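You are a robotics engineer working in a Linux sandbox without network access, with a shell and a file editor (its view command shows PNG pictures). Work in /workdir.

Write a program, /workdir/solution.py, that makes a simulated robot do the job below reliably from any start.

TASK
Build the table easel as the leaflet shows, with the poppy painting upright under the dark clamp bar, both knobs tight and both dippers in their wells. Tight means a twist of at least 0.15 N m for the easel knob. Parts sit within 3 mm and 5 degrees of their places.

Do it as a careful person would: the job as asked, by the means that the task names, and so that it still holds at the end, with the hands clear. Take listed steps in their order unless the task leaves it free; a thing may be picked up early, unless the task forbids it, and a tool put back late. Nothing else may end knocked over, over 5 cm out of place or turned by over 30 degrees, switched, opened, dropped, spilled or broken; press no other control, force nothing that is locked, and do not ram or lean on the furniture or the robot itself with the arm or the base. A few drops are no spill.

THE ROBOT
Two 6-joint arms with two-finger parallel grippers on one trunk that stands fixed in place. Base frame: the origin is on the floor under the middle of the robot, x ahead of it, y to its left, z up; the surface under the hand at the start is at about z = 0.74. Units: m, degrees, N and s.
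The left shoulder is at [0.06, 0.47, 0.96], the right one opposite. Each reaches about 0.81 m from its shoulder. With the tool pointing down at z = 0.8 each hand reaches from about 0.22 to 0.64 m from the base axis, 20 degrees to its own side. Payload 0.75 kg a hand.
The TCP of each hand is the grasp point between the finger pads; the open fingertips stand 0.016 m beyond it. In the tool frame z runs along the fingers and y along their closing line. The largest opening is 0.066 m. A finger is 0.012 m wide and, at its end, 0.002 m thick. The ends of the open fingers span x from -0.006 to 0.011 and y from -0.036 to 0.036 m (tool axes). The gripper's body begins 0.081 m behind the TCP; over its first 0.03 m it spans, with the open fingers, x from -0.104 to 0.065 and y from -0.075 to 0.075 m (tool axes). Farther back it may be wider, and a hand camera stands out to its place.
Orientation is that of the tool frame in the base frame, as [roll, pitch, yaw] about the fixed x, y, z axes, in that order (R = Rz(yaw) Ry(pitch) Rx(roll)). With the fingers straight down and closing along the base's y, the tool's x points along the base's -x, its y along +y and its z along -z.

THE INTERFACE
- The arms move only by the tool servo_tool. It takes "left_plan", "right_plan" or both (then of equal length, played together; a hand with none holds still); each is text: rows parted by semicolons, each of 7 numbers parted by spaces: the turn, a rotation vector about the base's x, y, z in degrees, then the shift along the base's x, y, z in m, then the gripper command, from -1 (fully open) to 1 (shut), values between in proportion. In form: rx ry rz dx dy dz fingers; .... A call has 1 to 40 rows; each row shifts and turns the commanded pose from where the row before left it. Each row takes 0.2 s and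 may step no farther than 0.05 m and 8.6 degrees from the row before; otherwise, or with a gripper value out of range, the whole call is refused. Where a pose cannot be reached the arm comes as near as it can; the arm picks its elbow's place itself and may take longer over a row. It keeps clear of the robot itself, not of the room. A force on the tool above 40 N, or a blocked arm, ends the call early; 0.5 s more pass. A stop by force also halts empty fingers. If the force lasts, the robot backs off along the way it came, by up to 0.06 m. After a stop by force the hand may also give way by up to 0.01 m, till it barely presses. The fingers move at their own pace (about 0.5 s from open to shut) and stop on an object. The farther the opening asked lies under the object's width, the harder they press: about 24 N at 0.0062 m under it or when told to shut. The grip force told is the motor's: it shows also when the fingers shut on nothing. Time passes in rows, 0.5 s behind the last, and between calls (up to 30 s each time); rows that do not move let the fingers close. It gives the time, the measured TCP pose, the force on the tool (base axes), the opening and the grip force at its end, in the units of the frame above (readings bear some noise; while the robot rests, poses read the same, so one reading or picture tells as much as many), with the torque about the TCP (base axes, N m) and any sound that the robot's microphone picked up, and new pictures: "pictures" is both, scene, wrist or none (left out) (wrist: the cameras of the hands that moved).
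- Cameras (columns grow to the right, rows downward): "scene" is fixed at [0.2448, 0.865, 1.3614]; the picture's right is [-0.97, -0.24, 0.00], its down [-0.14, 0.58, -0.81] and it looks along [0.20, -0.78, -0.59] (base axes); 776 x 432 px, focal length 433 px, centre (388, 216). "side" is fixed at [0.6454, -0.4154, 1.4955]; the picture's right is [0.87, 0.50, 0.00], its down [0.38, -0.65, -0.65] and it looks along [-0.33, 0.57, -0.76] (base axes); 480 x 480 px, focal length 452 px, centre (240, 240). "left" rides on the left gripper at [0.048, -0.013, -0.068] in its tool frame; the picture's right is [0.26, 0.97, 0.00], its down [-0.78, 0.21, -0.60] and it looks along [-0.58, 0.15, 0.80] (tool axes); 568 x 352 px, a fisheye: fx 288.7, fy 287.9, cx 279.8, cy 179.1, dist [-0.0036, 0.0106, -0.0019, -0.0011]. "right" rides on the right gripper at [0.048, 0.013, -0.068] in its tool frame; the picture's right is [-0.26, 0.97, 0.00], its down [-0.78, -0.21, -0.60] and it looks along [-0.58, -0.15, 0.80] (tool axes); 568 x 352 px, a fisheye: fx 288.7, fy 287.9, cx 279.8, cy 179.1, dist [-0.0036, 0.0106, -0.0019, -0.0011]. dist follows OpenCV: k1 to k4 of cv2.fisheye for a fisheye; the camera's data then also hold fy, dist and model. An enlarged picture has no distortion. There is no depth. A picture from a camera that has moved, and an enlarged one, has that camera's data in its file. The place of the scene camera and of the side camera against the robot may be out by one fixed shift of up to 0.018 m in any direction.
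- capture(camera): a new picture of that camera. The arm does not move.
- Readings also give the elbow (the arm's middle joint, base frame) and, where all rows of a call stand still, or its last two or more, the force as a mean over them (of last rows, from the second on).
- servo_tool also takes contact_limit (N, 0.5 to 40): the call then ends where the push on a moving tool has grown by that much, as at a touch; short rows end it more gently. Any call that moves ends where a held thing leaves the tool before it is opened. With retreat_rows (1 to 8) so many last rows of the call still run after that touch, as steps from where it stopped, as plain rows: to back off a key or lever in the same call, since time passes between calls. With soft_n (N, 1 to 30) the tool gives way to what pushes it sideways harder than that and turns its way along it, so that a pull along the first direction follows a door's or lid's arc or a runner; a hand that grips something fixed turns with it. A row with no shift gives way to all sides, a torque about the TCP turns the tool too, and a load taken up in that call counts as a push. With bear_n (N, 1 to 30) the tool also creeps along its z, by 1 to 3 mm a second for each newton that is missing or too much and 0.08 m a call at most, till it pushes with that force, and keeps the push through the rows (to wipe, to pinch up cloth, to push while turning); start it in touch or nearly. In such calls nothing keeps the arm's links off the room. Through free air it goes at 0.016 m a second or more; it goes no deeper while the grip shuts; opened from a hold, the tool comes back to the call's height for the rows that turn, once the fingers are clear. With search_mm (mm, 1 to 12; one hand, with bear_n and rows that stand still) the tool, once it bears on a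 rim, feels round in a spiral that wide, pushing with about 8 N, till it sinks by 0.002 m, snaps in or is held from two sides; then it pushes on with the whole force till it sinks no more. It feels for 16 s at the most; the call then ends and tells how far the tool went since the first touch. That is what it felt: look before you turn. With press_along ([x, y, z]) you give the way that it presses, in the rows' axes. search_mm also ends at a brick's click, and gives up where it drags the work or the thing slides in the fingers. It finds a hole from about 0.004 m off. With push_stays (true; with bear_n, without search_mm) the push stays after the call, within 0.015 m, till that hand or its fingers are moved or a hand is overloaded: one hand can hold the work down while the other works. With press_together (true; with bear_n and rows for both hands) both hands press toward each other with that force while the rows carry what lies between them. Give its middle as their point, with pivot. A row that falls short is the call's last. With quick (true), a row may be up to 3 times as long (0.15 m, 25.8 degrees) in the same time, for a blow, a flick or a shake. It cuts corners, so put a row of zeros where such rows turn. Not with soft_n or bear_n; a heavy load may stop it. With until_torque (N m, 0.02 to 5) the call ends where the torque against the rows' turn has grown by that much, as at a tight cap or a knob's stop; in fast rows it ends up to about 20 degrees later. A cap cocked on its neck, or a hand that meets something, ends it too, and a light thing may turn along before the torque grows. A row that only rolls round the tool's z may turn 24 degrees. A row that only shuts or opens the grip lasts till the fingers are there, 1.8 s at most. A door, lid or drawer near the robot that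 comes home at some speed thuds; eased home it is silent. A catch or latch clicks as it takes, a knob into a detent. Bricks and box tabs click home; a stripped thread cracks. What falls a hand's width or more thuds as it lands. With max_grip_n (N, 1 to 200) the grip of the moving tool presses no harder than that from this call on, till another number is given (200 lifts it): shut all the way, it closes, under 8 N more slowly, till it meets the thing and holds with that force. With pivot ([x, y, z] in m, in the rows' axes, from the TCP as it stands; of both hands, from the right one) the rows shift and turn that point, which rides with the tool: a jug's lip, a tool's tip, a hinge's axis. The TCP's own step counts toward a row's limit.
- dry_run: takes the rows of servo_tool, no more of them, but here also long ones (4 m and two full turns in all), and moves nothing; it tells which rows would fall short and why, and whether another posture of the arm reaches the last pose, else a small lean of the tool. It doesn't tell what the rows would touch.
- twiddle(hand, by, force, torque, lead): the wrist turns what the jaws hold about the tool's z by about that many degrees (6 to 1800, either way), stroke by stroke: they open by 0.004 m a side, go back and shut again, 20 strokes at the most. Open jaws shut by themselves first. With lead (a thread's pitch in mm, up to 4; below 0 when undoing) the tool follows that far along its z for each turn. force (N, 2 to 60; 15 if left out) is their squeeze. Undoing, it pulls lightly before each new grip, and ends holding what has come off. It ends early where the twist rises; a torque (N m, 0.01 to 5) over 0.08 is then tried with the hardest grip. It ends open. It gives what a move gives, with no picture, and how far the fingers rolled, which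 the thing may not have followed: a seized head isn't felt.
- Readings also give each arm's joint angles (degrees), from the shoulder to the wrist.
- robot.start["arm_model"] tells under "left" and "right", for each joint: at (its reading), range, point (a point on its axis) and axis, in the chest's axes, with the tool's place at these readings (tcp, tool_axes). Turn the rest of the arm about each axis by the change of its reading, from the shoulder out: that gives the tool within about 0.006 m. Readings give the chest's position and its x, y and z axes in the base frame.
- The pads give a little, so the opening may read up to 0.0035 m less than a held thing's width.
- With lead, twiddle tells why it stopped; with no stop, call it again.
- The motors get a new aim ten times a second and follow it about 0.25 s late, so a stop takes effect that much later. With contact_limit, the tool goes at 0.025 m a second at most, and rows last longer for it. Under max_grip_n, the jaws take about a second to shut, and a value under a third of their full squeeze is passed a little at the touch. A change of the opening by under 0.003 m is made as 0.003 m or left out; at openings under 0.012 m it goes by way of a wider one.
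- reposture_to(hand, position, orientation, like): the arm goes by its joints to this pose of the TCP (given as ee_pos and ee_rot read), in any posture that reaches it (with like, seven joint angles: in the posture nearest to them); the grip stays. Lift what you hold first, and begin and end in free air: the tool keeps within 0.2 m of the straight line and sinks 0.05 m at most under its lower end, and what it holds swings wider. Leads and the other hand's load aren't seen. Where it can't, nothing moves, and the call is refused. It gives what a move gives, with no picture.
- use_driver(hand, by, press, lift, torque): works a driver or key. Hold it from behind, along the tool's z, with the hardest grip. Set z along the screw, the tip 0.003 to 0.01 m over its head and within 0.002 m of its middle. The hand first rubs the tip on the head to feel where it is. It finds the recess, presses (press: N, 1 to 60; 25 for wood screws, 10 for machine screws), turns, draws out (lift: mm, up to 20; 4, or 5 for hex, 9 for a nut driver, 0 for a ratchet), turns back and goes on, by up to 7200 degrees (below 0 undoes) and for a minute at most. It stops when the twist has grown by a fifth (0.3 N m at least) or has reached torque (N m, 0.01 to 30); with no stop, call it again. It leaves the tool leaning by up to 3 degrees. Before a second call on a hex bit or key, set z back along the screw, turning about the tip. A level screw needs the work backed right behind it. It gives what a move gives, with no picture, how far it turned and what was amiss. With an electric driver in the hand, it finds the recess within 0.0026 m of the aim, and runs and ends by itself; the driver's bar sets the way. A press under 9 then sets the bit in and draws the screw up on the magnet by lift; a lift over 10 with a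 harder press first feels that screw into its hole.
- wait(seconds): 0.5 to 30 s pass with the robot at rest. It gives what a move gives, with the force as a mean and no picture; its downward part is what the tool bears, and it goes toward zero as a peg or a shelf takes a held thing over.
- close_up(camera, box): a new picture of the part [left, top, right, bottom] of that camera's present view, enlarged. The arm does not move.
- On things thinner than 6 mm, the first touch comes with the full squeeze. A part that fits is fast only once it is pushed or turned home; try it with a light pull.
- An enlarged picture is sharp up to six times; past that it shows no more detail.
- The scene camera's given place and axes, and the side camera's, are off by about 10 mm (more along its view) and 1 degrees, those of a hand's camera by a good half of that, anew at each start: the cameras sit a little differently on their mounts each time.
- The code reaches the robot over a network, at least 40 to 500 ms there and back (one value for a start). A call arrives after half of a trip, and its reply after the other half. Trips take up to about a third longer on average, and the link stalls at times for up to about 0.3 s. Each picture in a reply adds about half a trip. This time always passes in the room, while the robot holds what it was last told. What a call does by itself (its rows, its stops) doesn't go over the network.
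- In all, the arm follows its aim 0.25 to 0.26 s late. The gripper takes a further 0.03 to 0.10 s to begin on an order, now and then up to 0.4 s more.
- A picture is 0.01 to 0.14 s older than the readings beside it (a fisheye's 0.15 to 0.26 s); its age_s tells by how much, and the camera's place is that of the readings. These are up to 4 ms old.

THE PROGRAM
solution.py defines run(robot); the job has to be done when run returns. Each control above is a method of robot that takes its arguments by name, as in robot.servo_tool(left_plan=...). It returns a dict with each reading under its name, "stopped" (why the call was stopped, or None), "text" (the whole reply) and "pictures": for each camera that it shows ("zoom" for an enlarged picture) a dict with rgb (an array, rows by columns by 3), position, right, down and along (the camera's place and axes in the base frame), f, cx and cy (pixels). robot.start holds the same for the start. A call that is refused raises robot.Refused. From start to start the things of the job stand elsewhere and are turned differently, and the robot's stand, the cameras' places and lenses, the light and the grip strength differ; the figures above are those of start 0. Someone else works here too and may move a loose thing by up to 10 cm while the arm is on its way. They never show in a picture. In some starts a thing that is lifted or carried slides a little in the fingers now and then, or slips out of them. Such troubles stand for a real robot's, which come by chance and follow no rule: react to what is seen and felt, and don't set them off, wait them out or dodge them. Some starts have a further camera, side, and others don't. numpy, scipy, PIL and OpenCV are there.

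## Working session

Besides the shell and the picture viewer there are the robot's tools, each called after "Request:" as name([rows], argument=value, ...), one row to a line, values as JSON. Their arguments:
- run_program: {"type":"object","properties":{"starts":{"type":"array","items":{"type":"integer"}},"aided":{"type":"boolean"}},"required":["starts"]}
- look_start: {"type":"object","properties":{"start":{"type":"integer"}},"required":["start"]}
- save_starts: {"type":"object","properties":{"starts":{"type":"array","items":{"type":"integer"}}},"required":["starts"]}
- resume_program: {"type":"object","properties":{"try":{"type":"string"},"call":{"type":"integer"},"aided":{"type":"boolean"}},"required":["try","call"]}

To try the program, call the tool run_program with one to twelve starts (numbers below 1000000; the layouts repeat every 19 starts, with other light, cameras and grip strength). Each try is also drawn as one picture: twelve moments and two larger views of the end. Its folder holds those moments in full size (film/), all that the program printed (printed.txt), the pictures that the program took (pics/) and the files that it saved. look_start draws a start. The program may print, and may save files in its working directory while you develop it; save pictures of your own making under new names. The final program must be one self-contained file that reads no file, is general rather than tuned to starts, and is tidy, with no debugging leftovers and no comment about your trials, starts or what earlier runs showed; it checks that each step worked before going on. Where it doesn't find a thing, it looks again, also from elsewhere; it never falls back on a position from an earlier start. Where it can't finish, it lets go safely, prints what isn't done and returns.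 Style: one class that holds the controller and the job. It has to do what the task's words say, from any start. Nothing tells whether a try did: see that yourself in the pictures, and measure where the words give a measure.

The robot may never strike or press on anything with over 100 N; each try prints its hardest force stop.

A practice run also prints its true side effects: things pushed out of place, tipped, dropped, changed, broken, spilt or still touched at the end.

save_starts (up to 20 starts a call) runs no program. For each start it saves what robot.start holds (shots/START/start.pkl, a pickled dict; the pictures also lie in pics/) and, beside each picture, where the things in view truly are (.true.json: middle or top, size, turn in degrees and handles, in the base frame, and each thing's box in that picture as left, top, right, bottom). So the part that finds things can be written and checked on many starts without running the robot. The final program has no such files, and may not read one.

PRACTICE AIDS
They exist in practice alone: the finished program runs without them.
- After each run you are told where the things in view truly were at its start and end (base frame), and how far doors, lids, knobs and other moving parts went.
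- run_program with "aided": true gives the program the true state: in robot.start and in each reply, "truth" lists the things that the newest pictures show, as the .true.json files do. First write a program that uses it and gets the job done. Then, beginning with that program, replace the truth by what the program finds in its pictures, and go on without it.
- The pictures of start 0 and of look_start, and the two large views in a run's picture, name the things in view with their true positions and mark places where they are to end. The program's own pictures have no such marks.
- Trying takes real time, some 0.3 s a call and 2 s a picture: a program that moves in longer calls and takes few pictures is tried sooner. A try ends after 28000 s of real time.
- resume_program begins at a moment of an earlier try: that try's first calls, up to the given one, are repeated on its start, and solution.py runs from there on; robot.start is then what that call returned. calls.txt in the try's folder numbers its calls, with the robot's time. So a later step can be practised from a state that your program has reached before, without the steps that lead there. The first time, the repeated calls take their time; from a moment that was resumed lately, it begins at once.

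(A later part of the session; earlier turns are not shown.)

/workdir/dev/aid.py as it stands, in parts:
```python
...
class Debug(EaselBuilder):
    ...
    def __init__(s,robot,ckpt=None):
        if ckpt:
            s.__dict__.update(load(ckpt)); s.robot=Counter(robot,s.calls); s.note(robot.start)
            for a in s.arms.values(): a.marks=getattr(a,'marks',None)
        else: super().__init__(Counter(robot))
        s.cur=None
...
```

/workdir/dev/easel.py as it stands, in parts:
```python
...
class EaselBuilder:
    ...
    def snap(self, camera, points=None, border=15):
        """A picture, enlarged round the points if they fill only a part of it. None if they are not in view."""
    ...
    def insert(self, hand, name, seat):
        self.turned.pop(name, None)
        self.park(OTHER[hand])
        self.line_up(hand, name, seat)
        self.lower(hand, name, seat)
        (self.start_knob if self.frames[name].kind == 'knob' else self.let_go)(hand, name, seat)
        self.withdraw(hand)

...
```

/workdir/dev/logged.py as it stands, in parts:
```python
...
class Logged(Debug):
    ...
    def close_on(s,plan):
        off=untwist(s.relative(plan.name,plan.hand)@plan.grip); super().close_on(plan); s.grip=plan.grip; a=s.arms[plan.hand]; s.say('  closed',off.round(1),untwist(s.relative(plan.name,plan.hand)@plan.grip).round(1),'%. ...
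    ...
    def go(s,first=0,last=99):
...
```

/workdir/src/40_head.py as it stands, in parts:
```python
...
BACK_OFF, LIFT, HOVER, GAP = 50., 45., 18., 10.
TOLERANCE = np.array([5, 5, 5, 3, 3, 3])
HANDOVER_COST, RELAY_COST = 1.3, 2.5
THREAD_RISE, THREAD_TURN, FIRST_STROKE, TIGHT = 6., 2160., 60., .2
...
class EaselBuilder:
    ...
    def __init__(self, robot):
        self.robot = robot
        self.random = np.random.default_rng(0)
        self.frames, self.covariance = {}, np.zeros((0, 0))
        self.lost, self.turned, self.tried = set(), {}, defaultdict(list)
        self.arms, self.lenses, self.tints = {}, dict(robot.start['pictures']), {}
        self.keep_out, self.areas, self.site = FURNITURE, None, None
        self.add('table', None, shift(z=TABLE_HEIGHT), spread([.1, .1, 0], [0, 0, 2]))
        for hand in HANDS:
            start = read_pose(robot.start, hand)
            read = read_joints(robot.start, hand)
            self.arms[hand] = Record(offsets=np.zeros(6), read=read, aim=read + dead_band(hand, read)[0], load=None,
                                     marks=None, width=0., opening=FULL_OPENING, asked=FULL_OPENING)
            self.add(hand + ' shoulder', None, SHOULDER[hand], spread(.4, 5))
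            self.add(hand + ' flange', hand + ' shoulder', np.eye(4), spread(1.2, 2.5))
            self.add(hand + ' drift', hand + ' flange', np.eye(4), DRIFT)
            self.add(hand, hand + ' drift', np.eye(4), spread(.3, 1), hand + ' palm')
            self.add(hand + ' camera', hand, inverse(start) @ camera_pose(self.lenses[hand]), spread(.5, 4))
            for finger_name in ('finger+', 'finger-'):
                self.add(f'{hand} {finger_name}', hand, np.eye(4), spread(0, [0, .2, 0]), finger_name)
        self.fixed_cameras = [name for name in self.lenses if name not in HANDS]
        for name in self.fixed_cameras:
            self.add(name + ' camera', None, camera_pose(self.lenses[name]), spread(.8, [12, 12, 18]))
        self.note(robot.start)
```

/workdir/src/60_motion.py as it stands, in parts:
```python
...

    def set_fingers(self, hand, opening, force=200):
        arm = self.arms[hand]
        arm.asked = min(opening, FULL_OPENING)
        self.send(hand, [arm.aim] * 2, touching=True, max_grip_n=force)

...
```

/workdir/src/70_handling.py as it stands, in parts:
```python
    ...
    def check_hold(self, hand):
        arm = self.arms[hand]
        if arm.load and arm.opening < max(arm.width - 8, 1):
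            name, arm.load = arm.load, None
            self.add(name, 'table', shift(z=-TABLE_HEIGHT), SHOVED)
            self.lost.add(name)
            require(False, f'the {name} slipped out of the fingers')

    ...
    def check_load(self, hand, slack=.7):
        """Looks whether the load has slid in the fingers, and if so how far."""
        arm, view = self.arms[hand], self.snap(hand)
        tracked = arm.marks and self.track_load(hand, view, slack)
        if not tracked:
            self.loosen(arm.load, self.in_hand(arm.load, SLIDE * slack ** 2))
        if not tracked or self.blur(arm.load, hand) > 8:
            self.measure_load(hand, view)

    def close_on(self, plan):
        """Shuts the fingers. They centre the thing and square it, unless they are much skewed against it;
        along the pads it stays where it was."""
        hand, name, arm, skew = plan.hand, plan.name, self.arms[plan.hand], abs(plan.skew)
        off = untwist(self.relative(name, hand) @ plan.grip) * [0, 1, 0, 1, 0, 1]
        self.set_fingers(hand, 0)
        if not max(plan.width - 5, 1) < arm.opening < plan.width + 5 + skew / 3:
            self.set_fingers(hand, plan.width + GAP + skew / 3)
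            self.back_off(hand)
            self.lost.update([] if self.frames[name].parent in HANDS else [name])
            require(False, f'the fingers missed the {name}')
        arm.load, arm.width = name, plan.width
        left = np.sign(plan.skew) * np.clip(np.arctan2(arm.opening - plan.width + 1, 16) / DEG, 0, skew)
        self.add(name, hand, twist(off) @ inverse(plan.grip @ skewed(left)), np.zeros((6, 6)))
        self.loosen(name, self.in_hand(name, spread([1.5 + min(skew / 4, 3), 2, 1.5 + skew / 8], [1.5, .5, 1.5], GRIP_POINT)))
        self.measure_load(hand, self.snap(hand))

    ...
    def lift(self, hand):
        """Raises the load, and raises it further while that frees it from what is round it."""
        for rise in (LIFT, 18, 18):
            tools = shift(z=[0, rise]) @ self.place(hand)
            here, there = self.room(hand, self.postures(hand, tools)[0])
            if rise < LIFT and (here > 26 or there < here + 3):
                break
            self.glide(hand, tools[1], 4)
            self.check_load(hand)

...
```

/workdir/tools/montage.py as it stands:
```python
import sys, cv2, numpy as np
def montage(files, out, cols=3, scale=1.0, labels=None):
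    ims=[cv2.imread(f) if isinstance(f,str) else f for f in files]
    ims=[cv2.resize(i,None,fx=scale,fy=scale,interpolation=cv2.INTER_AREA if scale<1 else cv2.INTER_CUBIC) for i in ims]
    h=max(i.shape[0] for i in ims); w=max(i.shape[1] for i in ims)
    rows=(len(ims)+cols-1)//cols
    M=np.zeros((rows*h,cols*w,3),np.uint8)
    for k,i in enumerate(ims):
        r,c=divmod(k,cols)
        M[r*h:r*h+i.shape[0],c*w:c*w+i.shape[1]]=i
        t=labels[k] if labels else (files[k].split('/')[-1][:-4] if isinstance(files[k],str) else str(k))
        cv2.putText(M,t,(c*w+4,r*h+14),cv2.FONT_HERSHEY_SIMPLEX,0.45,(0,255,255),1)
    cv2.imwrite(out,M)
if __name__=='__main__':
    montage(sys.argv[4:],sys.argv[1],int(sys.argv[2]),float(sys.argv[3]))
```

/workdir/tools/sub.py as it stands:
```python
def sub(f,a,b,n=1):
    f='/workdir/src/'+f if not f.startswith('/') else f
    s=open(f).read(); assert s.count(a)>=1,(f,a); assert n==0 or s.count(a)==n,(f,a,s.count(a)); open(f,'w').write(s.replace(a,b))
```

```bash
cd /workdir; sed -E "s/ +/ /g" runs/029_start35/printed.txt | cut -c1-170 | grep -v "^$" | sed -n '/STEP 5/,/handover right \[-98/p' | head -130
```

```text
[55] STEP 5 standing the base
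[55] site [455. -26.] 0 [-64.9, -13.4, -15.4, -14.3, -16.2, -15.1, -14.0, -31.6, -15.2, -33.5, -37.4, -19.2, -14.3, -37.7, -17.9] cpu 82
[55] pick base right skew 0 merit 1.68 [ 75. -25. 22.] [-0. 0.5 -0.87]
[69] closed [-0.2 -0. 0.5 -0.6 0.6 -0.7] [-0.2 -0.1 0.4 -0.2 -0.1 -0.2] 31.6 marks 55
[72] load MOVED [-0.2 -0.7 0.2 -0.1 -0.1 -0.3] blur 2.3 31.6
[72] set down [455. -26. 740.] 0
[75] load MOVED [ 0.3 -0.3 0.6 -0.1 -0.1 -0.2] blur 2.8 31.6
== s5 call 85 t=197 cpu=145
[85] STEP 6 fitting the post
[85] pick post 2 left skew 0 merit 2.75 [ -0. 5. 129.] [ 0. -0.98 -0.17]
[97] closed [ 0.1 -0. 0. -0.1 0.2 -0.8] [ 0.1 -0.2 -0.1 0. 0.2 -1. ] 14.8 marks 20
[100] load kept [ 0.1 -0.2 -0.1 0. 0.2 -1. ] blur 4.6 14.8
[103] load kept [ 0.1 -0.2 -0.1 0. 0.2 -1. ] blur 5.7 14.8
[105] load kept [ 0.1 -0.2 -0.1 0. 0.2 -1. ] blur 6.6 14.8
[108] inspect True [0.4 0.45 0.92 1.3 1.5 1.58]
[111] inspect True [0.3 0.25 0.66 0.36 0.52 0.67]
[113] load kept [ 0.2 0.1 -0.2 -0.1 0.1 -0.8] blur 2.7 14.8
[117] came 6 [-0.2 -0. -0.2 -0.7 -0.8 -0.7]
[118] slid 33 [-0.4 -0.2 0.3 -0.2 0.1 0. ] [-3.6, 7.9, 2.8]
[119] slid 26 [ 0. -0.3 0. 0.2 -0.1 0.2] [-3.7, 5.0, 1.3]
[121] load kept [ 0.2 0.1 -0.2 -0.1 0.1 -0.8] blur 3.6 14.8
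[122] slid 17 [-0.2 -0.2 -0. 0.1 -0.2 -0.6] [-5.0, 7.7, 1.4]
[123] slid 8 [-0.4 -0.3 0.1 0. -0. 0.4] [-3.3, 8.5, 3.7]
[124] slid -1 [-0.2 -0.4 -0. 0.4 -0.4 1.6] [-3.0, 5.6, 3.8]
[126] load MOVED [ 0. 1. -0.2 -0.7 0.2 0.1] blur 7.6 14.8
[127] slid -3 [-0.1 -0.4 0. 0.9 -0.5 3.8] [-4.1, 7.0, 4.9]
[127] lowered [-0.1 -0.4 0. 0.9 -0.5 0.8] [-4.1, 7.0, 4.9]
[134] inspect True [0.38 0.21 0.48 0.35 0.83 1.54]
[134] seated True [-0. 0.1 -0. -0. 0.1 0.8]
== s6 call 134 t=277 cpu=147
[134] STEP 7 fitting the post
[134] pick post 1 left skew 0 merit 2.66 [ -0. 6. 128.] [ 0. -1. -0.]
[149] closed [-0.2 0.3 0.1 1.3 0.1 -0.9] [ 0.1 0.7 -0. 1.3 0. -0.5] 14.8 marks 29
[152] load kept [ 0.1 0.7 -0. 1.3 0. -0.5] blur 3.7 14.8
[156] load kept [ 0.1 0.7 -0. 1.3 0. -0.5] blur 4.5 14.8
[158] load kept [ 0.1 0.7 -0. 1.3 0. -0.5] blur 5.2 14.8
[161] inspect True [0.55 0.24 1.16 0.67 2.49 1.55]
[164] inspect True [0.35 0.18 0.8 0.29 0.58 0.81]
[168] load kept [0.3 0.4 0. 1.6 0.1 0.1] blur 2.4 14.8
[176] came 12 [-0.4 0.1 -0.1 -0.1 -0.9 1. ]
[177] slid 33 [-0.2 0.1 -0.1 -1. -0.6 1. ] [-4.5, 4.0, 3.4]
[178] slid 26 [-0.5 -0. -0.1 -0.4 -1.2 1.5] [-3.5, 3.4, 4.0]
[180] load MOVED [-0.1 1.5 -0.2 -1.3 0.1 0.8] blur 5.7 14.8
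[181] slid 17 [-0.2 0.2 -0.1 -0.7 -0.9 1.1] [-4.1, 3.5, 3.2]
[182] slid 8 [-0.4 0.2 -0.1 -0.6 -1.6 1.2] [-4.1, 3.4, 4.7]
[183] slid -1 [-0.9 0.2 -0.3 -0.1 -3.2 4.7] [-6.1, 5.6, 6.8]
[185] load kept [-0.1 1.5 -0.2 -1.3 0.1 0.8] blur 6.0 14.8
[186] slid -2 [-1. 0.2 -0.1 0. -3.9 5.7] [0.2, 1.7, 6.1]
[187] slid -6 [-1.2 0. -0.1 0.2 -4. 9. ] [-1.9, 3.0, 10.5]
[188] slid -9 [-1.7 -0.1 -0.5 1. -6.6 12. ] [-5.9, 6.9, 10.8]
[188] lowered [-1.7 -0.1 -0.5 1. -6.6 3.5] [-5.9, 6.9, 10.8]
[195] inspect True [0.3 0.19 0.41 0.38 0.72 1.61]
[195] seated True [-0. -0.1 -0. -0. 0. -0. ]
== s7 call 195 t=379 cpu=148
[195] STEP 8 fitting the ledge
[195] pick ledge right skew 0 merit 1.02 [ 4. -7. 15.] [-0.17 0. -0.98]
[206] closed [-0. -0.3 0.1 -0.1 0.7 -0.8] [ 0.7 -0.1 0.3 -0.5 0.1 -0.9] 45.1 marks 42
[209] load MOVED [ 0.6 -0.3 0.3 0.2 0.1 -0.6] blur 2.3 45.1
[209] handover right [-96. -7. 15.] [ 0.77 0. -0.64]
[212] load kept [ 0.6 -0.3 0.3 0.2 0.1 -0.6] blur 2.5 45.1
[225] closed [-0.2 -0.1 -0.2 -1.6 -0.3 -0.4] [ 0.1 0. -0.1 -1.6 0.3 -0.8] 45.1 marks 26
[230] load kept [ 0.1 0. -0.1 -1.6 0.3 -0.8] blur 4.0 45.1
[233] load kept [ 0.1 0. -0.1 -1.6 0.3 -0.8] blur 4.7 45.1
[235] load kept [ 0.1 0. -0.1 -1.6 0.3 -0.8] blur 5.2 45.1
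[238] inspect True [0.51 0.31 0.48 1.05 1.26 0.61]
[241] inspect True [0.44 0.28 0.45 0.87 1.11 0.55]
[243] load kept [-0.4 0.3 0.4 -1.5 0.2 -0.9] blur 2.3 45.1
[247] came 6 [-0.2 -0.1 0. 0. 0.4 0.8]
[248] slid 224 [-0.2 0. 0. -0.9 0.5 -0. ] [0.3, -1.6, 2.0]
[249] slid 217 [-0.2 0.1 -0.1 -0.8 -0.1 -0.2] [0.8, -1.7, 1.9]
[251] load kept [-0.4 0.3 0.4 -1.5 0.2 -0.9] blur 2.9 45.1
[252] slid 208 [ 0.1 0.1 -0.1 -0.1 0.3 -2. ] [0.0, 0.6, 0.6]
[253] slid 199 [ 0.1 -0. 0.1 -0.2 1.5 -0.2] [0.3, -1.6, 1.6]
[254] slid 189 [ 0.1 0. 0.1 -0.1 0.9 -1.3] [0.0, -0.6, 2.4]
[256] load kept [-0.4 0.3 0.4 -1.5 0.2 -0.9] blur 3.3 45.1
[257] slid 167 [ 0.1 0. 0. 0. -0.1 -0.6] [0.7, -1.5, 2.6]
[258] slid 132 [-0.2 -0. 0. -0.4 0.4 -1.4] [0.3, 0.1, 0.8]
[259] slid 97 [-0.2 0. 0. -0.3 0.6 -1. ] [-2.3, 6.3, -0.3]
[260] slid 62 [-0.4 0.1 -0.1 0.1 0.8 0.1] [-1.8, 5.4, 0.7]
[261] slid 27 [-0.3 0.3 -0. -0.4 1.1 -1.3] [-1.8, 6.6, 1.5]
[262] slid -1 [-0. 0.1 0.1 0.8 0.3 1.8] [-3.6, 11.0, 5.3]
[264] load kept [-0.4 0.3 0.4 -1.5 0.2 -0.9] blur 3.7 45.4
[265] slid -3 [0. 0. 0.2 1. 0.3 3.8] [-5.4, 13.1, 7.2]
[265] lowered [0. 0. 0.2 1. 0.3 0.8] [-5.4, 13.1, 7.2]
[272] inspect True [0.58 0.43 0.38 0.31 0.42 0.8 ]
[272] seated True [ 0.5 0. 0. 0.2 -0.2 0.6]
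== s8 call 272 t=504 cpu=152
[272] STEP 9 fitting the painting
[272] pick painting right skew 26 merit -0.03 [ 14. 0. 147.] [-0.34 -0. -0.94]
[289] closed [-26. -0.2 -0.1 -0.9 -4. 0.4] [-22.5 0.2 1.8 -1.6 -4.5 4.8] 10.1 marks None
[294] load meas [-19.6 0.2 1.5 3.8 -2.6 23.7] blur 3.4 5.0
[301] load lostmeas [-19.6 0.2 1.5 3.8 -2.6 23.7] blur 10.8 3.1
[308] load meas [-19.6 0.2 1.5 3.8 -2.6 23.7] blur 15.0 3.1
[308] handover right [-98. -0. 124.] [ 0.5 0. -0.87]
```

```bash
cd /workdir; ls runs/029_start35/v0{27,28,29,30,31}* | tr '\n' ' '; grep -n "painting\|board" src/20_shapes.py src/30_vision.py src/57_finding.py | head -30; sed -n 96,135p src/20_shapes.py
```

```text
runs/029_start35/v0272_right.jpg runs/029_start35/v0276_right.jpg runs/029_start35/v0280_right.jpg runs/029_start35/v0287_right.jpg runs/029_start35/v0289_scene.jpg runs/029_start35/v0292_right.jpg runs/029_start35/v0294_scene.jpg runs/029_start35/v0297_right.jpg runs/029_start35/v0299_scene.jpg runs/029_start35/v0301_side.jpg runs/029_start35/v0304_right.jpg runs/029_start35/v0306_scene.jpg runs/029_start35/v0308_side.jpg runs/029_start35/v0311_right.jpg runs/029_start35/v0313_scene.jpg runs/029_start35/v0315_side.jpg runs/029_start35/v0319_left.jpg src/20_shapes.py:118:    'painting': [block(-100, 100, -2, 2, 0, PAINTING_HEIGHT, ANY, 0)],
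src/20_shapes.py:126:    'left board': [SLAB] + [block(-110, 49, y - 5.2, y + 5.2, BOARD_TOP, 25.2, skip=UNDERSIDE) for y in (-60, 60)],
src/20_shapes.py:127:    'right board': [SLAB, block(-50, 50, 122.6, 147.4, BOARD_TOP, 39, skip=UNDERSIDE)]
src/30_vision.py:114:BOARDS = {'left board': 1, 'right board': -1}
src/30_vision.py:128:    'left board': look(TEAL),
src/30_vision.py:129:    'right board': look(TEAL),
src/30_vision.py:130:    'painting': look([.1, .03, .01], rests=[[0, 0, 0], [0, 180, 0]], marks=[mark for x in (-80, -60, 60, 80) for mark in (
src/57_finding.py:31:        """A function that lowers or raises poses of a thing till it lies on the table, a board or a rack."""
src/57_finding.py:33:        for board in BOARDS if kind in SEATS else ():
src/57_finding.py:34:            for solid in self.solids(board)[:1 if kind == 'painting' else None] if board in self.frames else ():
src/57_finding.py:63:        """Random poses in which a thing may stand; the painting stands only in its holder."""
src/57_finding.py:66:        if kind == 'painting':
src/57_finding.py:67:            return (self.place('right board') @ shift(y / 10, HOLDER_Y) @ turn(Z, yaw // 180 * 180) @ rests)[:600]

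def model(pieces):
    """Joins the pieces and spreads sample points over their edges."""
    whole, samples = joined(pieces), []
    for a, b, m, n, bevel, material in whole.edges:
        length = np.linalg.norm(b - a)
        count = int(np.clip(np.sqrt(length), 1, 24))
        samples += [np.r_[a + (b - a) * (k + .75) / (count + .5), (b - a) / length, m, n, bevel, material]
                    for k in range(count)]
    half = np.ptp(whole.solids, axis=(0, 1)) / 2
    corners = np.array(samples)[:, :3] if samples else np.concatenate(whole.solids)
    return Record(samples=np.reshape(samples, (-1, 14)), tubes=whole.tubes, solids=np.array(whole.solids),
                  middle=(corners.min(0) + corners.max(0)) / 2, radii=np.hypot(np.roll(half, 1), np.roll(half, 2)))


SLAB = block(-120, 120, -160, 160, 2, BOARD_TOP, BOARD)
MODELS = {kind: model(pieces) for kind, pieces in {
    'base': easel_base(),
    'post': [prism([square(6, 0), square(8, 4), square(8, 235), square(5.5, POST_LENGTH)]), tube(3, 241, 257, ANY)],
    'ledge': [block(-110, 110, -30, 16.2, 0, LEDGE_THICKNESS, skip=[(1, 0)]),
              block(-110, 110, -30, -16.2, LEDGE_THICKNESS, 21.8, skip=UNDERSIDE),
              mouth(square(8.7, LEDGE_THICKNESS, -POST_X)), mouth(square(8.7, LEDGE_THICKNESS, POST_X))],
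    'painting': [block(-100, 100, -2, 2, 0, PAINTING_HEIGHT, ANY, 0)],
    'clamp bar': [block(-95, 95, -24, 16.2, 0, 19.8), block(-25, 25, -24, -16, -7, 0, skip=TOPSIDE),
                  mouth(square(8.7, 19.8, -POST_X)), mouth(square(8.7, 19.8, POST_X))],
    'head rail': [block(-92, 92, -12, 12, 0, HEAD_THICKNESS)]
    + [hoop(np.array([x, 0, HEAD_THICKNESS]), 3.75, 1, -1, count=12) for x in (-POST_X, POST_X)],
    'knob': [tube(13.8, 1.7, 17.2, BLACK), hoop(1.7 * Z, 13.8, -1, 1, BLACK), hoop(17.2 * Z, 13.8, 1, 1, ANY),
             bulk(-5, 5, -5, 5, 0, 1.7)],
    'dipper': [tube(20, 0, 38, ANY), hoop(0 * Z, 20, -1, 1, ANY), hoop(39.5 * Z, 21, 1, 1, ANY)],
    'left board': [SLAB] + [block(-110, 49, y - 5.2, y + 5.2, BOARD_TOP, 25.2, skip=UNDERSIDE) for y in (-60, 60)],
    'right board': [SLAB, block(-50, 50, 122.6, 147.4, BOARD_TOP, 39, skip=UNDERSIDE)]
    + [block(x - 5.2, x + 5.2, -65.2, 59.6, BOARD_TOP, 25.2, skip=UNDERSIDE) for x in (-40, 40)],
    'finger+': finger(1), 'finger-': finger(-1), 'left palm': palm(-1), 'right palm': palm(1),
    'upper arm': [bulk(-30, 30, -35, 35, -30, UPPER_ARM + 25), bulk(-30, 90, -35, 35, UPPER_ARM - 30, UPPER_ARM + 30)],
    'forearm': [bulk(-25, 25, -35, 35, -25, FOREARM + 20)],
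}.items()}


# ---------------------------------------------------------------- solids
```

```bash
cd /workdir; r=runs/029_start35; python3 tools/montage.py view/m.png 3 .9 $r/v0276_right.jpg $r/v0280_right.jpg $r/v0287_right.jpg $r/v0289_scene.jpg $r/v0292_right.jpg $r/v0294_scene.jpg $r/v0297_right.jpg $r/v0299_scene.jpg $r/v0304_right.jpg; cat src/55_looking.py
```

```text
    def edge_points(self, name, near=None, radius=np.inf):
        """Points just off the thing's edges, in the world."""
        samples = MODELS[self.frames[name].kind].samples
        points = apply(self.place(name), samples[:, :3] + .5 * (samples[:, 6:9] + samples[:, 9:12]))
        return points if near is None else points[np.linalg.norm(points - near, axis=1) < radius]

    def shown(self, camera, points, eye=None, solids=None):
        eye = self.place(camera + ' camera') if eye is None else eye
        solids = self.all_solids() if solids is None else solids
        return in_frame(self.lenses[camera], apply(inverse(eye), points)) & ~hidden(points, eye[:3, 3], solids)

    def snap(self, camera, points=None, border=15):
        """A picture, enlarged round the points if they fill only a part of it. None if they are not in view."""
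        lens, box = self.lenses[camera], None
        if points is not None:
            seen = apply(inverse(self.place(camera + ' camera')), points[self.shown(camera, points)])
            if len(seen) < 8:
                return None
            uv, size = pixels(lens, seen), np.array(lens['rgb'].shape[1::-1])
            half = np.maximum(np.ptp(uv, axis=0) / 2 + border * lens['f'] / np.linalg.norm(seen, axis=1).mean(), 30)
            middle = (uv.min(0) + uv.max(0)) / 2
            if (half / size).max() < .3:
                box = [int(side) for side in (*np.maximum(middle - half, 0), *np.minimum(middle + half, size))]
        self.note(self.robot.wait(seconds=.5))
        for hand in HANDS:
            self.check_hold(hand)
        reply = self.robot.close_up(camera=camera, box=box) if box else self.robot.capture(camera=camera)
        return self.view(camera, reply['pictures']['zoom' if box else camera])

    def sight(self, hand, name, doubt, carrier=None, view=None):
        """Follows a thing up in a hand's view and, if that leaves it in doubt, with the fixed cameras."""
        seen = self.follow_up(view or self.snap(hand), name, doubt, carrier)
        for camera in self.fixed_cameras:
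            if not seen or self.blur(name, hand) > 8:
                view = self.snap(camera, self.edge_points(name), 40)
                seen |= bool(view) and self.follow_up(view, name, doubt, carrier)
        return seen

    def find_lookout(self, hand, groups, across=None, avoid=None, distance=(200, 330), pitch=(100, 175), eagerness=1.):
        """A posture from which the hand's camera sees each group of points, at right angles to across if given."""
        points, count = np.concatenate(groups), 3000
        aims = turn(Z, self.random.uniform(0, 360, count)) @ turn(Y, self.random.uniform(*pitch, count))
        eyes = (shift(*(points.min(0) + points.max(0)) / 2) @ aims @ shift(z=-self.random.uniform(*distance, count))
                @ turn(Z, self.random.uniform(0, 360, count)) @ turn(X, self.random.uniform(-18, 5, count)))
        q, margin = self.postures(hand, eyes @ self.relative(hand, hand + ' camera'))
        cost = eagerness * np.abs(q - self.joints(hand)) @ [2, 2, 2, 1, 1, .5] / 600 + self.random.uniform(0, .1, count)
        if across is not None:
            cost += (eyes[:, :3, 2] @ across) ** 2
        best = [i for i in np.argsort(cost) if margin[i] > 10][:120]
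        best = np.array(best, int)[self.room(hand, q[best], avoid=avoid) > 22][:40]
        others, own = self.all_solids(but=self.own_frames(hand)), self.hand_solids(hand)
        for i in best:
            solids = np.concatenate([others, carried(eyes[i] @ self.relative(hand, hand + ' camera'), own)])
            cost[i] -= sum(np.sqrt(self.shown(hand, group[::1 + len(group) // 40], eyes[i], solids).mean())
                           for group in groups) * 3 / len(groups)
        return q[best[np.argsort(cost[best])]]

    def go_look(self, hand, groups, **wishes):
        return any(self.travel(hand, q) for q in self.find_lookout(hand, groups, **wishes)[:3])
```

View /workdir/view/m.png

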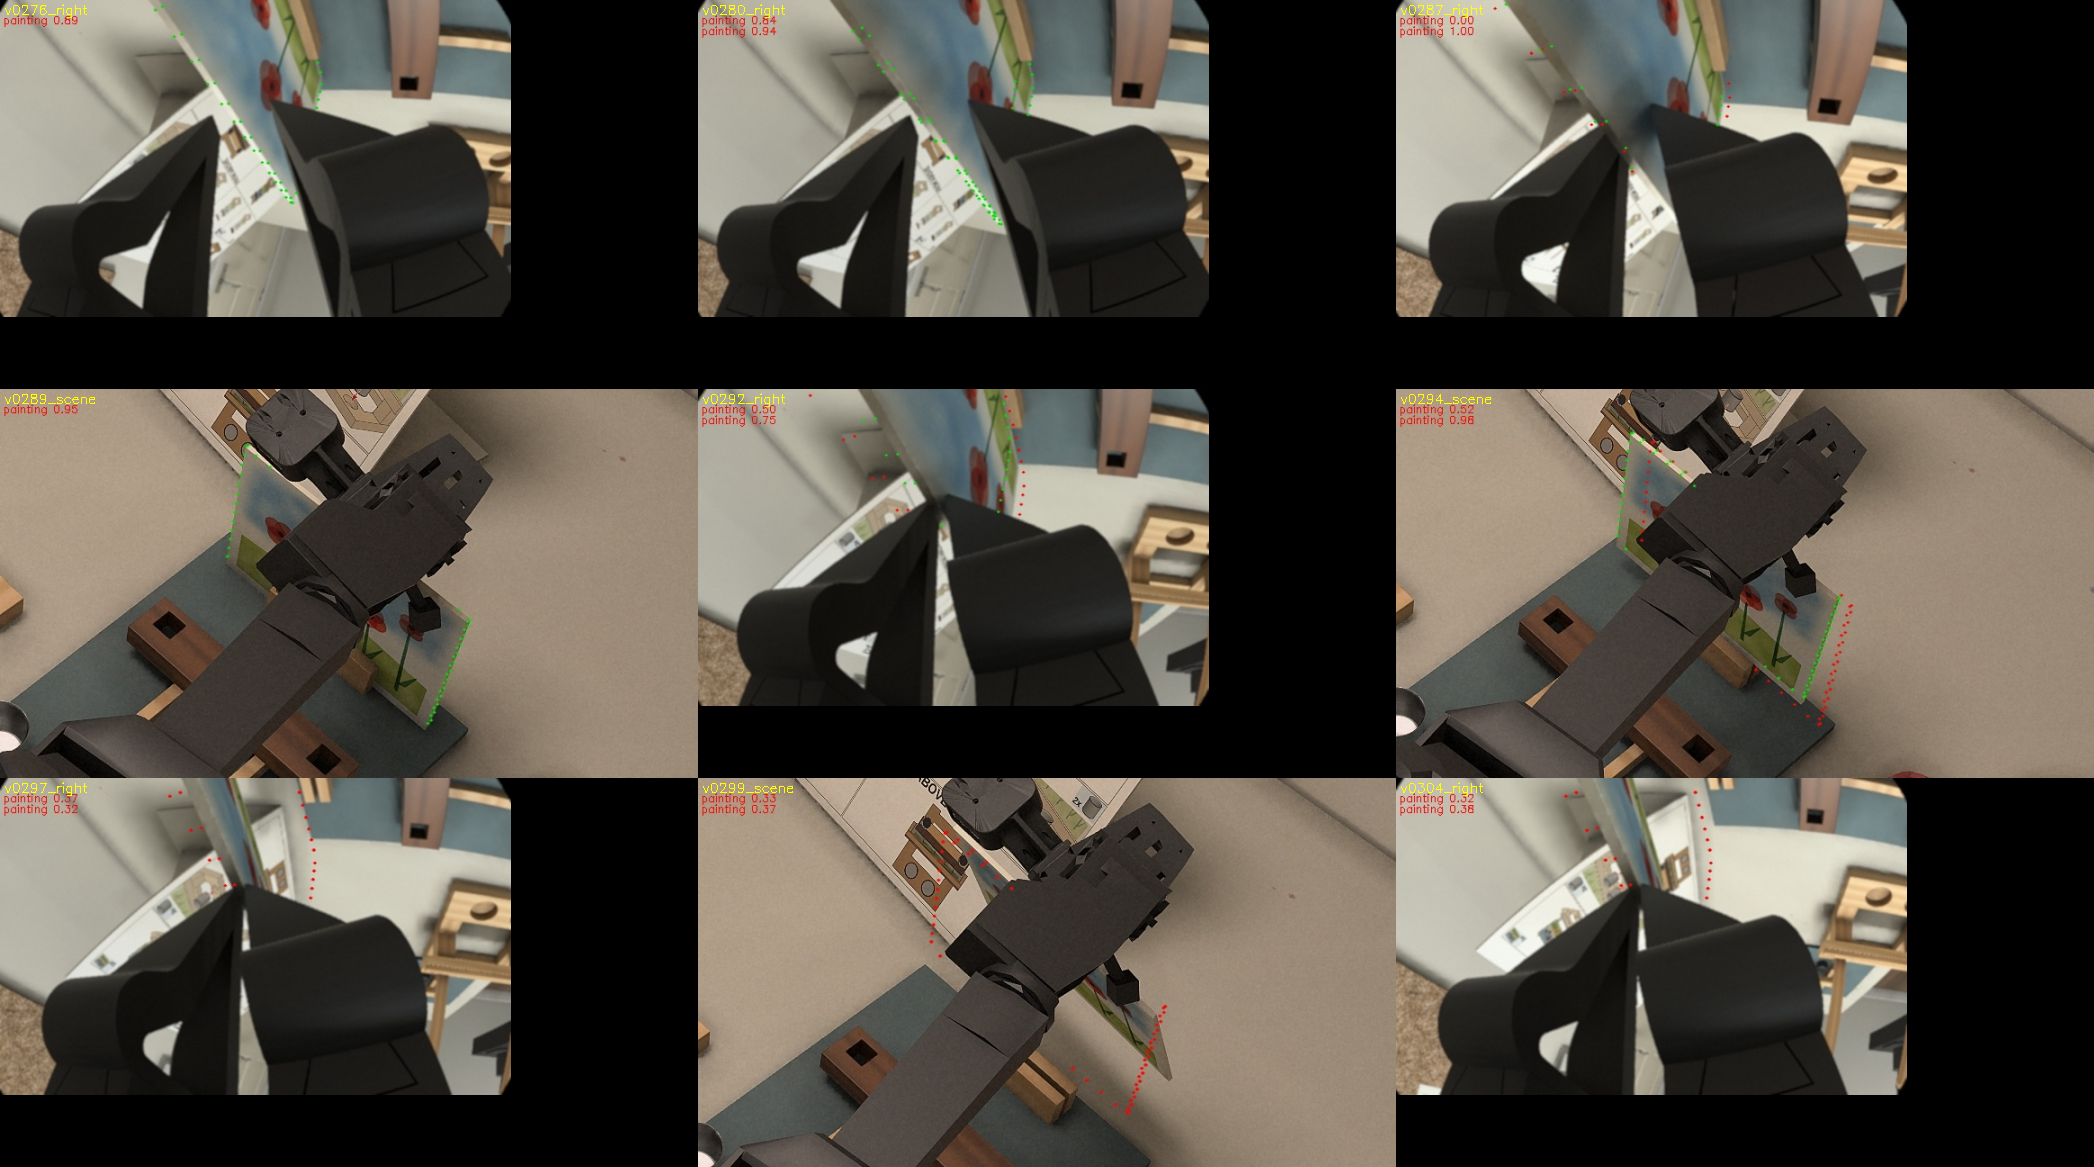

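```bash
cd /workdir; grep -n "def relabel" -A8 src/50_belief.py; grep -n "def follow_up" -B2 -A28 src/50_belief.py; grep -n "def blur" -A8 src/50_belief.py; grep -n "def add" -A14 src/50_belief.py; sed -n 70,100p dev/aid.py
```

```text
63:    def relabel(self, name, twin):
64-        """Turns the frame of a thing into that of one of its twins."""
65-        frame, A = self.frames[name], adjoint(inverse(twin))
66-        frame.T = frame.T @ twin
67-        self.covariance[frame.slot] = A @ self.covariance[frame.slot]
68-        self.covariance[:, frame.slot] = self.covariance[:, frame.slot] @ A.T
69-
70-    def remember(self):
71-        return (self.covariance.copy(), {name: frame.T for name, frame in self.frames.items()},
168-
169-
170:    def follow_up(self, view, name, doubt, carrier=None):
171-        """Aligns a thing. Unless it fits well, it is also sought as if it, or its carrier, had moved by about the doubt."""
172-        before = self.remember()
173-        near, after = self.align(view, name) or 0, self.remember()
174-        if near < .85:
175-            self.restore(before)
176-            self.loosen(carrier or name, doubt)
177-            if (self.align(view, name) or 0) >= max(near + .1, .7):
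178-                return True
179-            self.restore(after)
180-        return near >= FITS
181-
45:    def blur(self, name, origin):
46-        """How far (one standard deviation) a corner of the thing may be from where it is believed to be."""
47-        corners = MODELS[self.frames[name].kind].solids.reshape(-1, 1, 3)
48-        J = np.concatenate([np.cross(np.eye(3), corners) * DEG, np.eye(3) + 0 * corners], 1)
49-        return np.sqrt(np.einsum('nik,ij,njk->n', J, self.doubt(name, origin), J).max())
50-
51-    def loosen(self, name, doubt):
52-        slot = self.frames[name].slot
53-        self.covariance[slot, slot] += doubt
3:    def add(self, name, parent, T, doubt, kind=None):
4-        """Enters a frame, or enters it anew, with an error that is independent of all others."""
5-        if name in self.frames:
6-            slot, kind = self.frames[name].slot, kind or self.frames[name].kind
7-        else:
8-            slot = slice(len(self.covariance), len(self.covariance) + 6)
9-            self.covariance = np.pad(self.covariance, (0, 6))
10-        self.frames[name] = Record(parent=parent, T=T, slot=slot, kind=kind)
11-        self.covariance[slot] = self.covariance[:, slot] = 0
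12-        self.covariance[slot, slot] = doubt
13-
14-    def lineage(self, name):
15-        return [name] + self.lineage(self.frames[name].parent) if name else []
16-
17-    def place(self, name):
        s.flush(); s.calls=s.robot.n; d={k:v for k,v in s.__dict__.items() if k not in('robot','reply','cur','record')}
        pickle.dump(d,open(f'ck_{tag}.pk','wb')); print(f'== {tag} call {s.calls} t={s.reply["time_s"]:.0f} cpu={time.process_time():.0f}')
    def flush(s):
        if s.cur and s.keep:
            v,im,tags=s.cur
            for i,t in enumerate(tags): cv2.putText(im,t,(3,26+12*i),0,.4,(0,0,255))
            cv2.imwrite('v%04d_%s.jpg'%(v.n,v.camera),im)
        s.cur=None
    def view(s,camera,picture):
        s.flush(); v=super().view(camera,picture); v.n=s.robot.n; s.cur=(v,cv2.cvtColor(picture['rgb'],cv2.COLOR_RGB2BGR),[]); return v
    def align(s,v,name,*a,**k):
        r=super().align(v,name,*a,**k)
        if s.cur and s.cur[0] is v and r is not None and s.keep:
            s.cur[2].append('%s %.2f'%(name,r)); l=s.outline_in(v,name)
            for u in l.uv: cv2.circle(s.cur[1],tuple(int(x) for x in (u-.5)*16),16,(0,220,0) if r>=.6 else (0,0,255),-1,cv2.LINE_AA,4)
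        return r
    def truth(s,*words):
        r=s.robot.capture(camera='scene')
        for t in r.get('truth',[]):
            if any(w in t['name'] for w in words): print('   truth',{k:v for k,v in t.items() if k!='size'})
def sd(C): return np.sqrt(np.diag(C))
def offline(ck):
    b=Debug.__new__(Debug); b.__dict__.update(load(ck)); b.cur=None; b.keep=False; return b
```

```bash
cd /workdir; python3 - <<'E'
import sys; sys.path.insert(0,'tools')
from sub import sub
sub('70_handling.py','''        arm, view = self.arms[hand], self.snap(hand)
        tracked =''','''        arm = self.arms[hand]
        if arm.skewed:
            return self.close_on(arm.skewed)
        view = self.snap(hand)
        tracked =''')
sub('70_handling.py','''        """Shuts the fingers. They centre the thing and square it, unless they are much skewed against it;
        along the pads it stays where it was."""''','''        """Shuts the fingers. They centre the thing and square it as far as it gives way; along the pads it stays where it was.
        While they are skewed against it they hold it gently, so as not to jam it in its holder."""''')
sub('70_handling.py','''        self.set_fingers(hand, 0)
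        if not max(''','''        self.set_fingers(hand, 0, GENTLE if skew else FIRM)
        arm.skewed = plan if skew and arm.opening > plan.width + 1 else None
        if skew and not arm.skewed:
            self.set_fingers(hand, 0)
        if not max(''')
sub('70_handling.py',"if rise < LIFT and (here > 26 or there < here + 3):","if rise < LIFT and not self.arms[hand].skewed and (here > 26 or there < here + 3):")
sub('60_motion.py',"force=200","force=FIRM")
sub('40_head.py',"marks=None, width","marks=None, skewed=None, width")
sub('40_head.py',"HANDOVER_COST, RELAY_COST =","GENTLE, FIRM = 9., 200.\nHANDOVER_COST, RELAY_COST =")
sub('/workdir/dev/aid.py',"a.marks=getattr(a,'marks',None)","a.marks=getattr(a,'marks',None); a.skewed=getattr(a,'skewed',None)")
E
tools/build.sh; cat > solution.py <<'E'
import sys; sys.path.insert(0,'/workdir/dev')
from logged import *
def run(robot):
    Logged(robot,'/workdir/runs/029_start35/ck_s8.pk').go(9)
E
sed -n 270,275p runs/029_start35/calls.txt | cut -c1-100
```

```text
270 502.8 s servo_tool
271 503.9 s wait
272 504.0 s capture
273 506.2 s servo_tool
274 510.4 s servo_tool
275 511.6 s wait
```

Request:
resume_program(try="029_start35", call=272)

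```text
start 35: the program ran to its end; ended at 1566 s after 703 calls; force stops 0; side effects: none; picture: runs/030_start35/film.png
truly, at the start (base frame, m): easel base middle [0.593, -0.058, 0.773], turned -91.0 degrees; easel post middle [0.556, 0.304, 0.773], turned -90.0 degrees; water dipper middle [0.439, -0.225, 0.769], turned -46.0 degrees; easel post middle [0.557, 0.254, 0.773], turned -90.0 degrees; water dipper middle [0.451, -0.361, 0.769], turned -85.0 degrees; easel ledge middle [0.52, -0.31, 0.776], turned -85.0 degrees; poppy painting middle [0.697, -0.294, 0.824], turned -85.0 degrees; easel clamp bar middle [0.598, -0.303, 0.771], turned -85.0 degrees; easel head rail middle [0.557, 0.194, 0.772], turned 0.0 degrees; easel knob middle [0.524, 0.149, 0.758], turned 75.0 degrees; easel knob middle [0.667, 0.127, 0.758], turned -90.0 degrees; easel parts board middle [0.562, -0.306, 0.759], turned -85.0 degrees; easel parts board middle [0.557, 0.214, 0.752], turned -90.0 degrees
truly, at the end (base frame, m): easel base middle [0.456, -0.022, 0.773], turned 0.0 degrees; easel post middle [0.531, 0.009, 0.896], turned -90.0 degrees; water dipper middle [0.439, -0.225, 0.769], turned -46.0 degrees; easel post middle [0.381, 0.008, 0.896], turned -180.0 degrees; water dipper middle [0.452, -0.361, 0.769], turned -85.0 degrees; easel ledge middle [0.456, -0.014, 0.815], turned 0.0 degrees; poppy painting middle [0.458, -0.004, 0.893], turned 0.0 degrees; easel clamp bar middle [0.456, 0.018, 0.971], turned 0.0 degrees; easel head rail middle [0.456, 0.031, 1.011], turned 1.0 degrees; easel knob middle [0.531, 0.033, 1.026], turned 110.0 degrees; easel knob middle [0.638, 0.236, 0.758], turned -69.0 degrees
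6]   on stud True [ 0.2 -0.7 -0.3  1.3  0.3  7.2] [-1.2  0.8  0.2  0.6 -0.9  6.6]
[636]   lowered [-1.2  0.8  0.2  0.6 -0.9  6.6] [-5.6, 5.4, 0.7]
[642]   strokes left 75 lean 40 -3.24 75
[659]    stroke 150 [-0.0] 0.10 [26.6, 50.4]
[668]    stroke 225 [-0.01] 0.10 [26.3, 50.4]
[838]    stroke 2025.0 [-0.03, -0.01, -0.01] 0.11 [26.6, 50.4]
[853]    stroke 2100.0 [-0.02, -0.01, -0.03, -0.04, -0.08, -0.09, -0.02, 0.02, 0.03, 0.0] 0.11 [26.6, 50.4]
[869]    stroke 2175.0 [-0.01, -0.02, -0.02, -0.05, -0.08, -0.1, 0.05, 0.06, 0.11, 0.06] 0.11 [26.3, 50.4]
[878]    stroke 2199.0 [0.15, 0.3, 0.4] 0.11 [26.9, 50.4]
[885]   inspect True [0.63 0.47 0.5  0.37 0.41 0.55]
[885]   seated True [ 0.2  0.1 -0.   0.1 -0.1  0.8]
== s12 call 885 t=1415 cpu=24
[885] STEP 13 fitting the knob
[885] pick knob 1 left skew 0 merit 1.05 [ 0. -0. 20.] [-0.45  0.45 -0.77]
Setback: the knob 1 is not where it was seen
[908] search ['left board', 'knob 1']
[908]    found left board 0.70  [539. 204. 753.] up [0. 0. 1.] yaw -91 6
[908]    found knob 1 0.69  [650. 115. 758.] up [0. 0. 1.] yaw -106 6
[922] searched; lost set()
[922] pick knob 1 left skew 0 merit 0.96 [ 0. -1. 20.] [ 0.    0.64 -0.77]
[933]   closed [-0.1 -0.1  0.   1.  -0.6 -0.3] [-1.  -2.   1.  -0.4  0.1 -0.5] 26.3 marks 44
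[936]   load kept [-1.  -2.   1.  -0.4  0.1 -0.5] blur 1.0 26.3
Setback: the grip on the knob 1 cannot be changed for one that seats it
[950] search []
[950] searched; lost set()
Setback: the grip on the knob 1 cannot be changed for one that seats it
[963] search []
[963] searched; lost set()
Setback: the grip on the knob 1 cannot be changed for one that seats it
== s13 call 963 t=1538 cpu=45
NOT DONE fitting the knob
[963] set down [642. 234. 751.] -85
[967]   load kept [-1.  -2.   1.  -0.4  0.1 -0.5] blur 1.1 26.3
```

```bash
cd /workdir; sed -E "s/ +/ /g" runs/030_start35/printed.txt | cut -c1-170 | grep -v "^$" | grep -v "slid\|stroke \|load kept" | head -100
```

```text
[272] STEP 9 fitting the painting
[272] pick painting right skew 26 merit -0.03 [ 14. 0. 147.] [-0.34 -0. -0.94]
[291] closed [-25.8 0.3 0.1 0.3 -6.7 -1.6] [-24.5 0.8 0.7 0.3 -4.2 -0.3] 12.6 marks None
[299] closed [-24.5 0.8 0.7 0.3 -4.2 -0.3] [ -3.4 11.8 -3.2 -1.5 2. -20.3] 3.6 marks None
[299] load meas [ -3.4 11.8 -3.2 -1.5 2. -20.3] blur 8.5 3.6
[306] closed [ -3.4 11.8 -3.2 -1.5 2. -20.3] [ -4.6 9.8 4.7 -1.1 -2. -19.4] 3.1 marks None
[306] load meas [ -4.6 9.8 4.7 -1.1 -2. -19.4] blur 2.9 3.1
[313] load meas [-2. 18.4 1. -1.3 -0.3 -3.6] blur 2.8 3.1
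[313] handover right [-98. -0. 124.] [ 0.5 0. -0.87]
[317] load meas [-0.8 17.3 0.8 -2. -0.1 -4.3] blur 5.1 2.8
Setback: the painting is not where it was seen
[344] search []
[344] searched; lost set()
[344] handover right [-98. -0. 124.] [ 0.5 0. -0.87]
[352] load meas [-0.6 12.1 -0. 11.4 0.4 17.7] blur 3.6 2.8
[366] closed [-0.1 -0. 0.3 0.1 0.1 0.3] [-0.1 -1. 0.2 0.1 0.1 0.2] 3.1 marks 23
[374] load meas [-0.1 -2. 0.4 -0.1 0.1 0.1] blur 6.7 3.1
[376] load meas [-0.1 -2.3 0.5 -0.2 0.1 0.1] blur 6.6 3.1
[379] inspect True [0.32 0.3 0.34 0.55 0.77 0.47]
[382] inspect True [0.3 0.26 0.32 0.43 0.5 0.45]
[396] came 14 [-0.1 0.1 0.1 -0.9 0.6 -0.3]
[400] load MOVEDmeas [-0.3 -4.7 -0.7 -4.4 -0. -7.4] blur 7.7 3.4
[402] lowered [ 0.4 -0. 0.3 0.6 3.5 20.1] [0.1, -1.1, -6.9]
Setback: the painting caught on its way down
[416] search []
[416] searched; lost set()
[421] load MOVEDmeas [ 0.1 -2.9 0.2 1.4 -0.3 0.2] blur 2.4 3.1
[426] inspect True [0.29 0.27 0.34 0.48 0.69 0.47]
[429] inspect True [0.29 0.22 0.3 0.36 0.49 0.41]
[433] load MOVEDmeas [ 1. -2. -0.7 2.9 -0.1 1.4] blur 7.3 3.1
[437] came 8 [-0.1 -0.2 -0. -0. -0.6 0.4]
[443] load MOVEDmeas [ 0.5 -2.3 -0.2 1.2 -0. 0.2] blur 2.0 3.1
[443] lowered [ 0.5 -0.1 -0.2 1. 0.1 0.6] [-0.8, -1.3, 7.3]
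[450] inspect True [0.41 0.28 0.34 0.55 0.46 0.66]
[450] seated True [-0.1 -0.2 -0.2 1.7 0.1 1.1]
== s9 call 450 t=749 cpu=11
[450] STEP 10 fitting the clamp bar
[450] pick clamp bar right skew 0 merit 1.50 [ 4. -4. 18.] [-0.17 0. -0.98]
[462] closed [ 0.1 0. -0.1 0.4 0.6 -0.3] [ 1. 0.4 0.1 -0.5 0.2 -0.4] 39.2 marks 40
[465] handover right [-46. -4. 18.] [ 0.77 0. -0.64]
[480] closed [-0.2 0.2 -0.3 -0. -0.9 0.4] [ 0.4 0.4 -0. -0.1 0.1 0.1] 39.2 marks 16
[488] load meas [ 0.5 0.3 -0.1 -0.1 0.2 0. ] blur 6.9 39.2
[490] load meas [ 0.5 0.3 -0.1 -0.1 0.2 -0. ] blur 7.0 39.2
[493] inspect True [0.62 0.29 0.37 0.81 1.03 0.48]
[496] inspect True [0.5 0.24 0.34 0.76 0.94 0.44]
[502] came 6 [ 0.3 0.2 -0.1 0.1 0.5 -2.5]
[514] load MOVEDmeas [ 0.4 -0.5 -0.4 -0.8 0.4 -0.8] blur 7.3 39.2
[516] lowered [-0.6 -1.3 -0.2 1.2 -2.5 3. ] [-2.8, 1.0, 9.9]
[523] inspect True [0.55 0.26 0.46 0.35 0.48 0.5 ]
[523] seated True [-1.3 -0.1 0.1 0. 0.2 1.2]
== s10 call 523 t=862 cpu=16
[523] STEP 11 fitting the head rail
[523] pick head rail left skew 0 merit 2.90 [ 9. -0. 14.] [-0.64 0. -0.77]
[540] closed [-0.2 -0.2 0.2 -1. 0.7 -0.8] [-0.3 0.5 -0.4 -1.2 -0. -1. ] 22.7 marks None
[545] load meas [ 0.1 0.4 0.5 -1.5 -0. -0.5] blur 1.6 22.7
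[550] load meas [ 0.5 0.3 0.7 -1.4 0. 0.2] blur 1.6 22.7
[555] inspect True [0.65 0.25 0.52 0.6 1.04 0.52]
[558] inspect True [0.57 0.22 0.48 0.54 0.86 0.46]
[566] came 8 [-0.1 0.1 0.1 -0. -0.4 -1.4]
[575] lowered [-0.2 -0.7 -0.4 1.3 -1. 1.6] [-0.2, 0.3, 8.9]
[582] inspect True [0.7 0.25 0.46 0.35 0.48 0.46]
[582] seated True [-0. -0.1 -0. 0.3 0.1 0.6]
== s11 call 582 t=952 cpu=18
[582] STEP 12 fitting the knob
[582] pick knob 2 left skew 0 merit 1.15 [-1. -4. 21.] [ 0.18 0.68 -0.71]
[598] closed [ 0.4 0.5 0.1 5.5 -2.3 2.7] [-0.2 -2. 0.3 -2.1 0.5 8.7] 26.3 marks 29
[615] inspect True [0.98 0.96 4.42 1.12 1.11 0.48]
[618] inspect True [0.74 0.71 4.41 0.46 0.66 0.45]
[629] came 11 [-0.1 -0.1 0.1 -0.7 0.4 -0.2]
[632] load MOVED [-0.9 -1.4 1.1 -1.1 0.3 7.8] blur 2.0 26.3
[636] inspect True [0.69 0.66 4.54 0.54 1.09 0.48]
[636] on stud True [ 0.2 -0.7 -0.3 1.3 0.3 7.2] [-1.2 0.8 0.2 0.6 -0.9 6.6]
[636] lowered [-1.2 0.8 0.2 0.6 -0.9 6.6] [-5.6, 5.4, 0.7]
[642] strokes left 75 lean 40 -3.24 75
[885] inspect True [0.63 0.47 0.5 0.37 0.41 0.55]
[885] seated True [ 0.2 0.1 -0. 0.1 -0.1 0.8]
== s12 call 885 t=1415 cpu=24
[885] STEP 13 fitting the knob
[885] pick knob 1 left skew 0 merit 1.05 [ 0. -0. 20.] [-0.45 0.45 -0.77]
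Setback: the knob 1 is not where it was seen
[908] search ['left board', 'knob 1']
[908] found left board 0.70 [539. 204. 753.] up [0. 0. 1.] yaw -91 6
[908] found knob 1 0.69 [650. 115. 758.] up [0. 0. 1.] yaw -106 6
[922] searched; lost set()
[922] pick knob 1 left skew 0 merit 0.96 [ 0. -1. 20.] [ 0. 0.64 -0.77]
[933] closed [-0.1 -0.1 0. 1. -0.6 -0.3] [-1. -2. 1. -0.4 0.1 -0.5] 26.3 marks 44
Setback: the grip on the knob 1 cannot be changed for one that seats it
[950] search []
[950] searched; lost set()
Setback: the grip on the knob 1 cannot be changed for one that seats it
[963] search []
[963] searched; lost set()
Setback: the grip on the knob 1 cannot be changed for one that seats it
== s13 call 963 t=1538 cpu=45
NOT DONE fitting the knob
[963] set down [642. 234. 751.] -85
```

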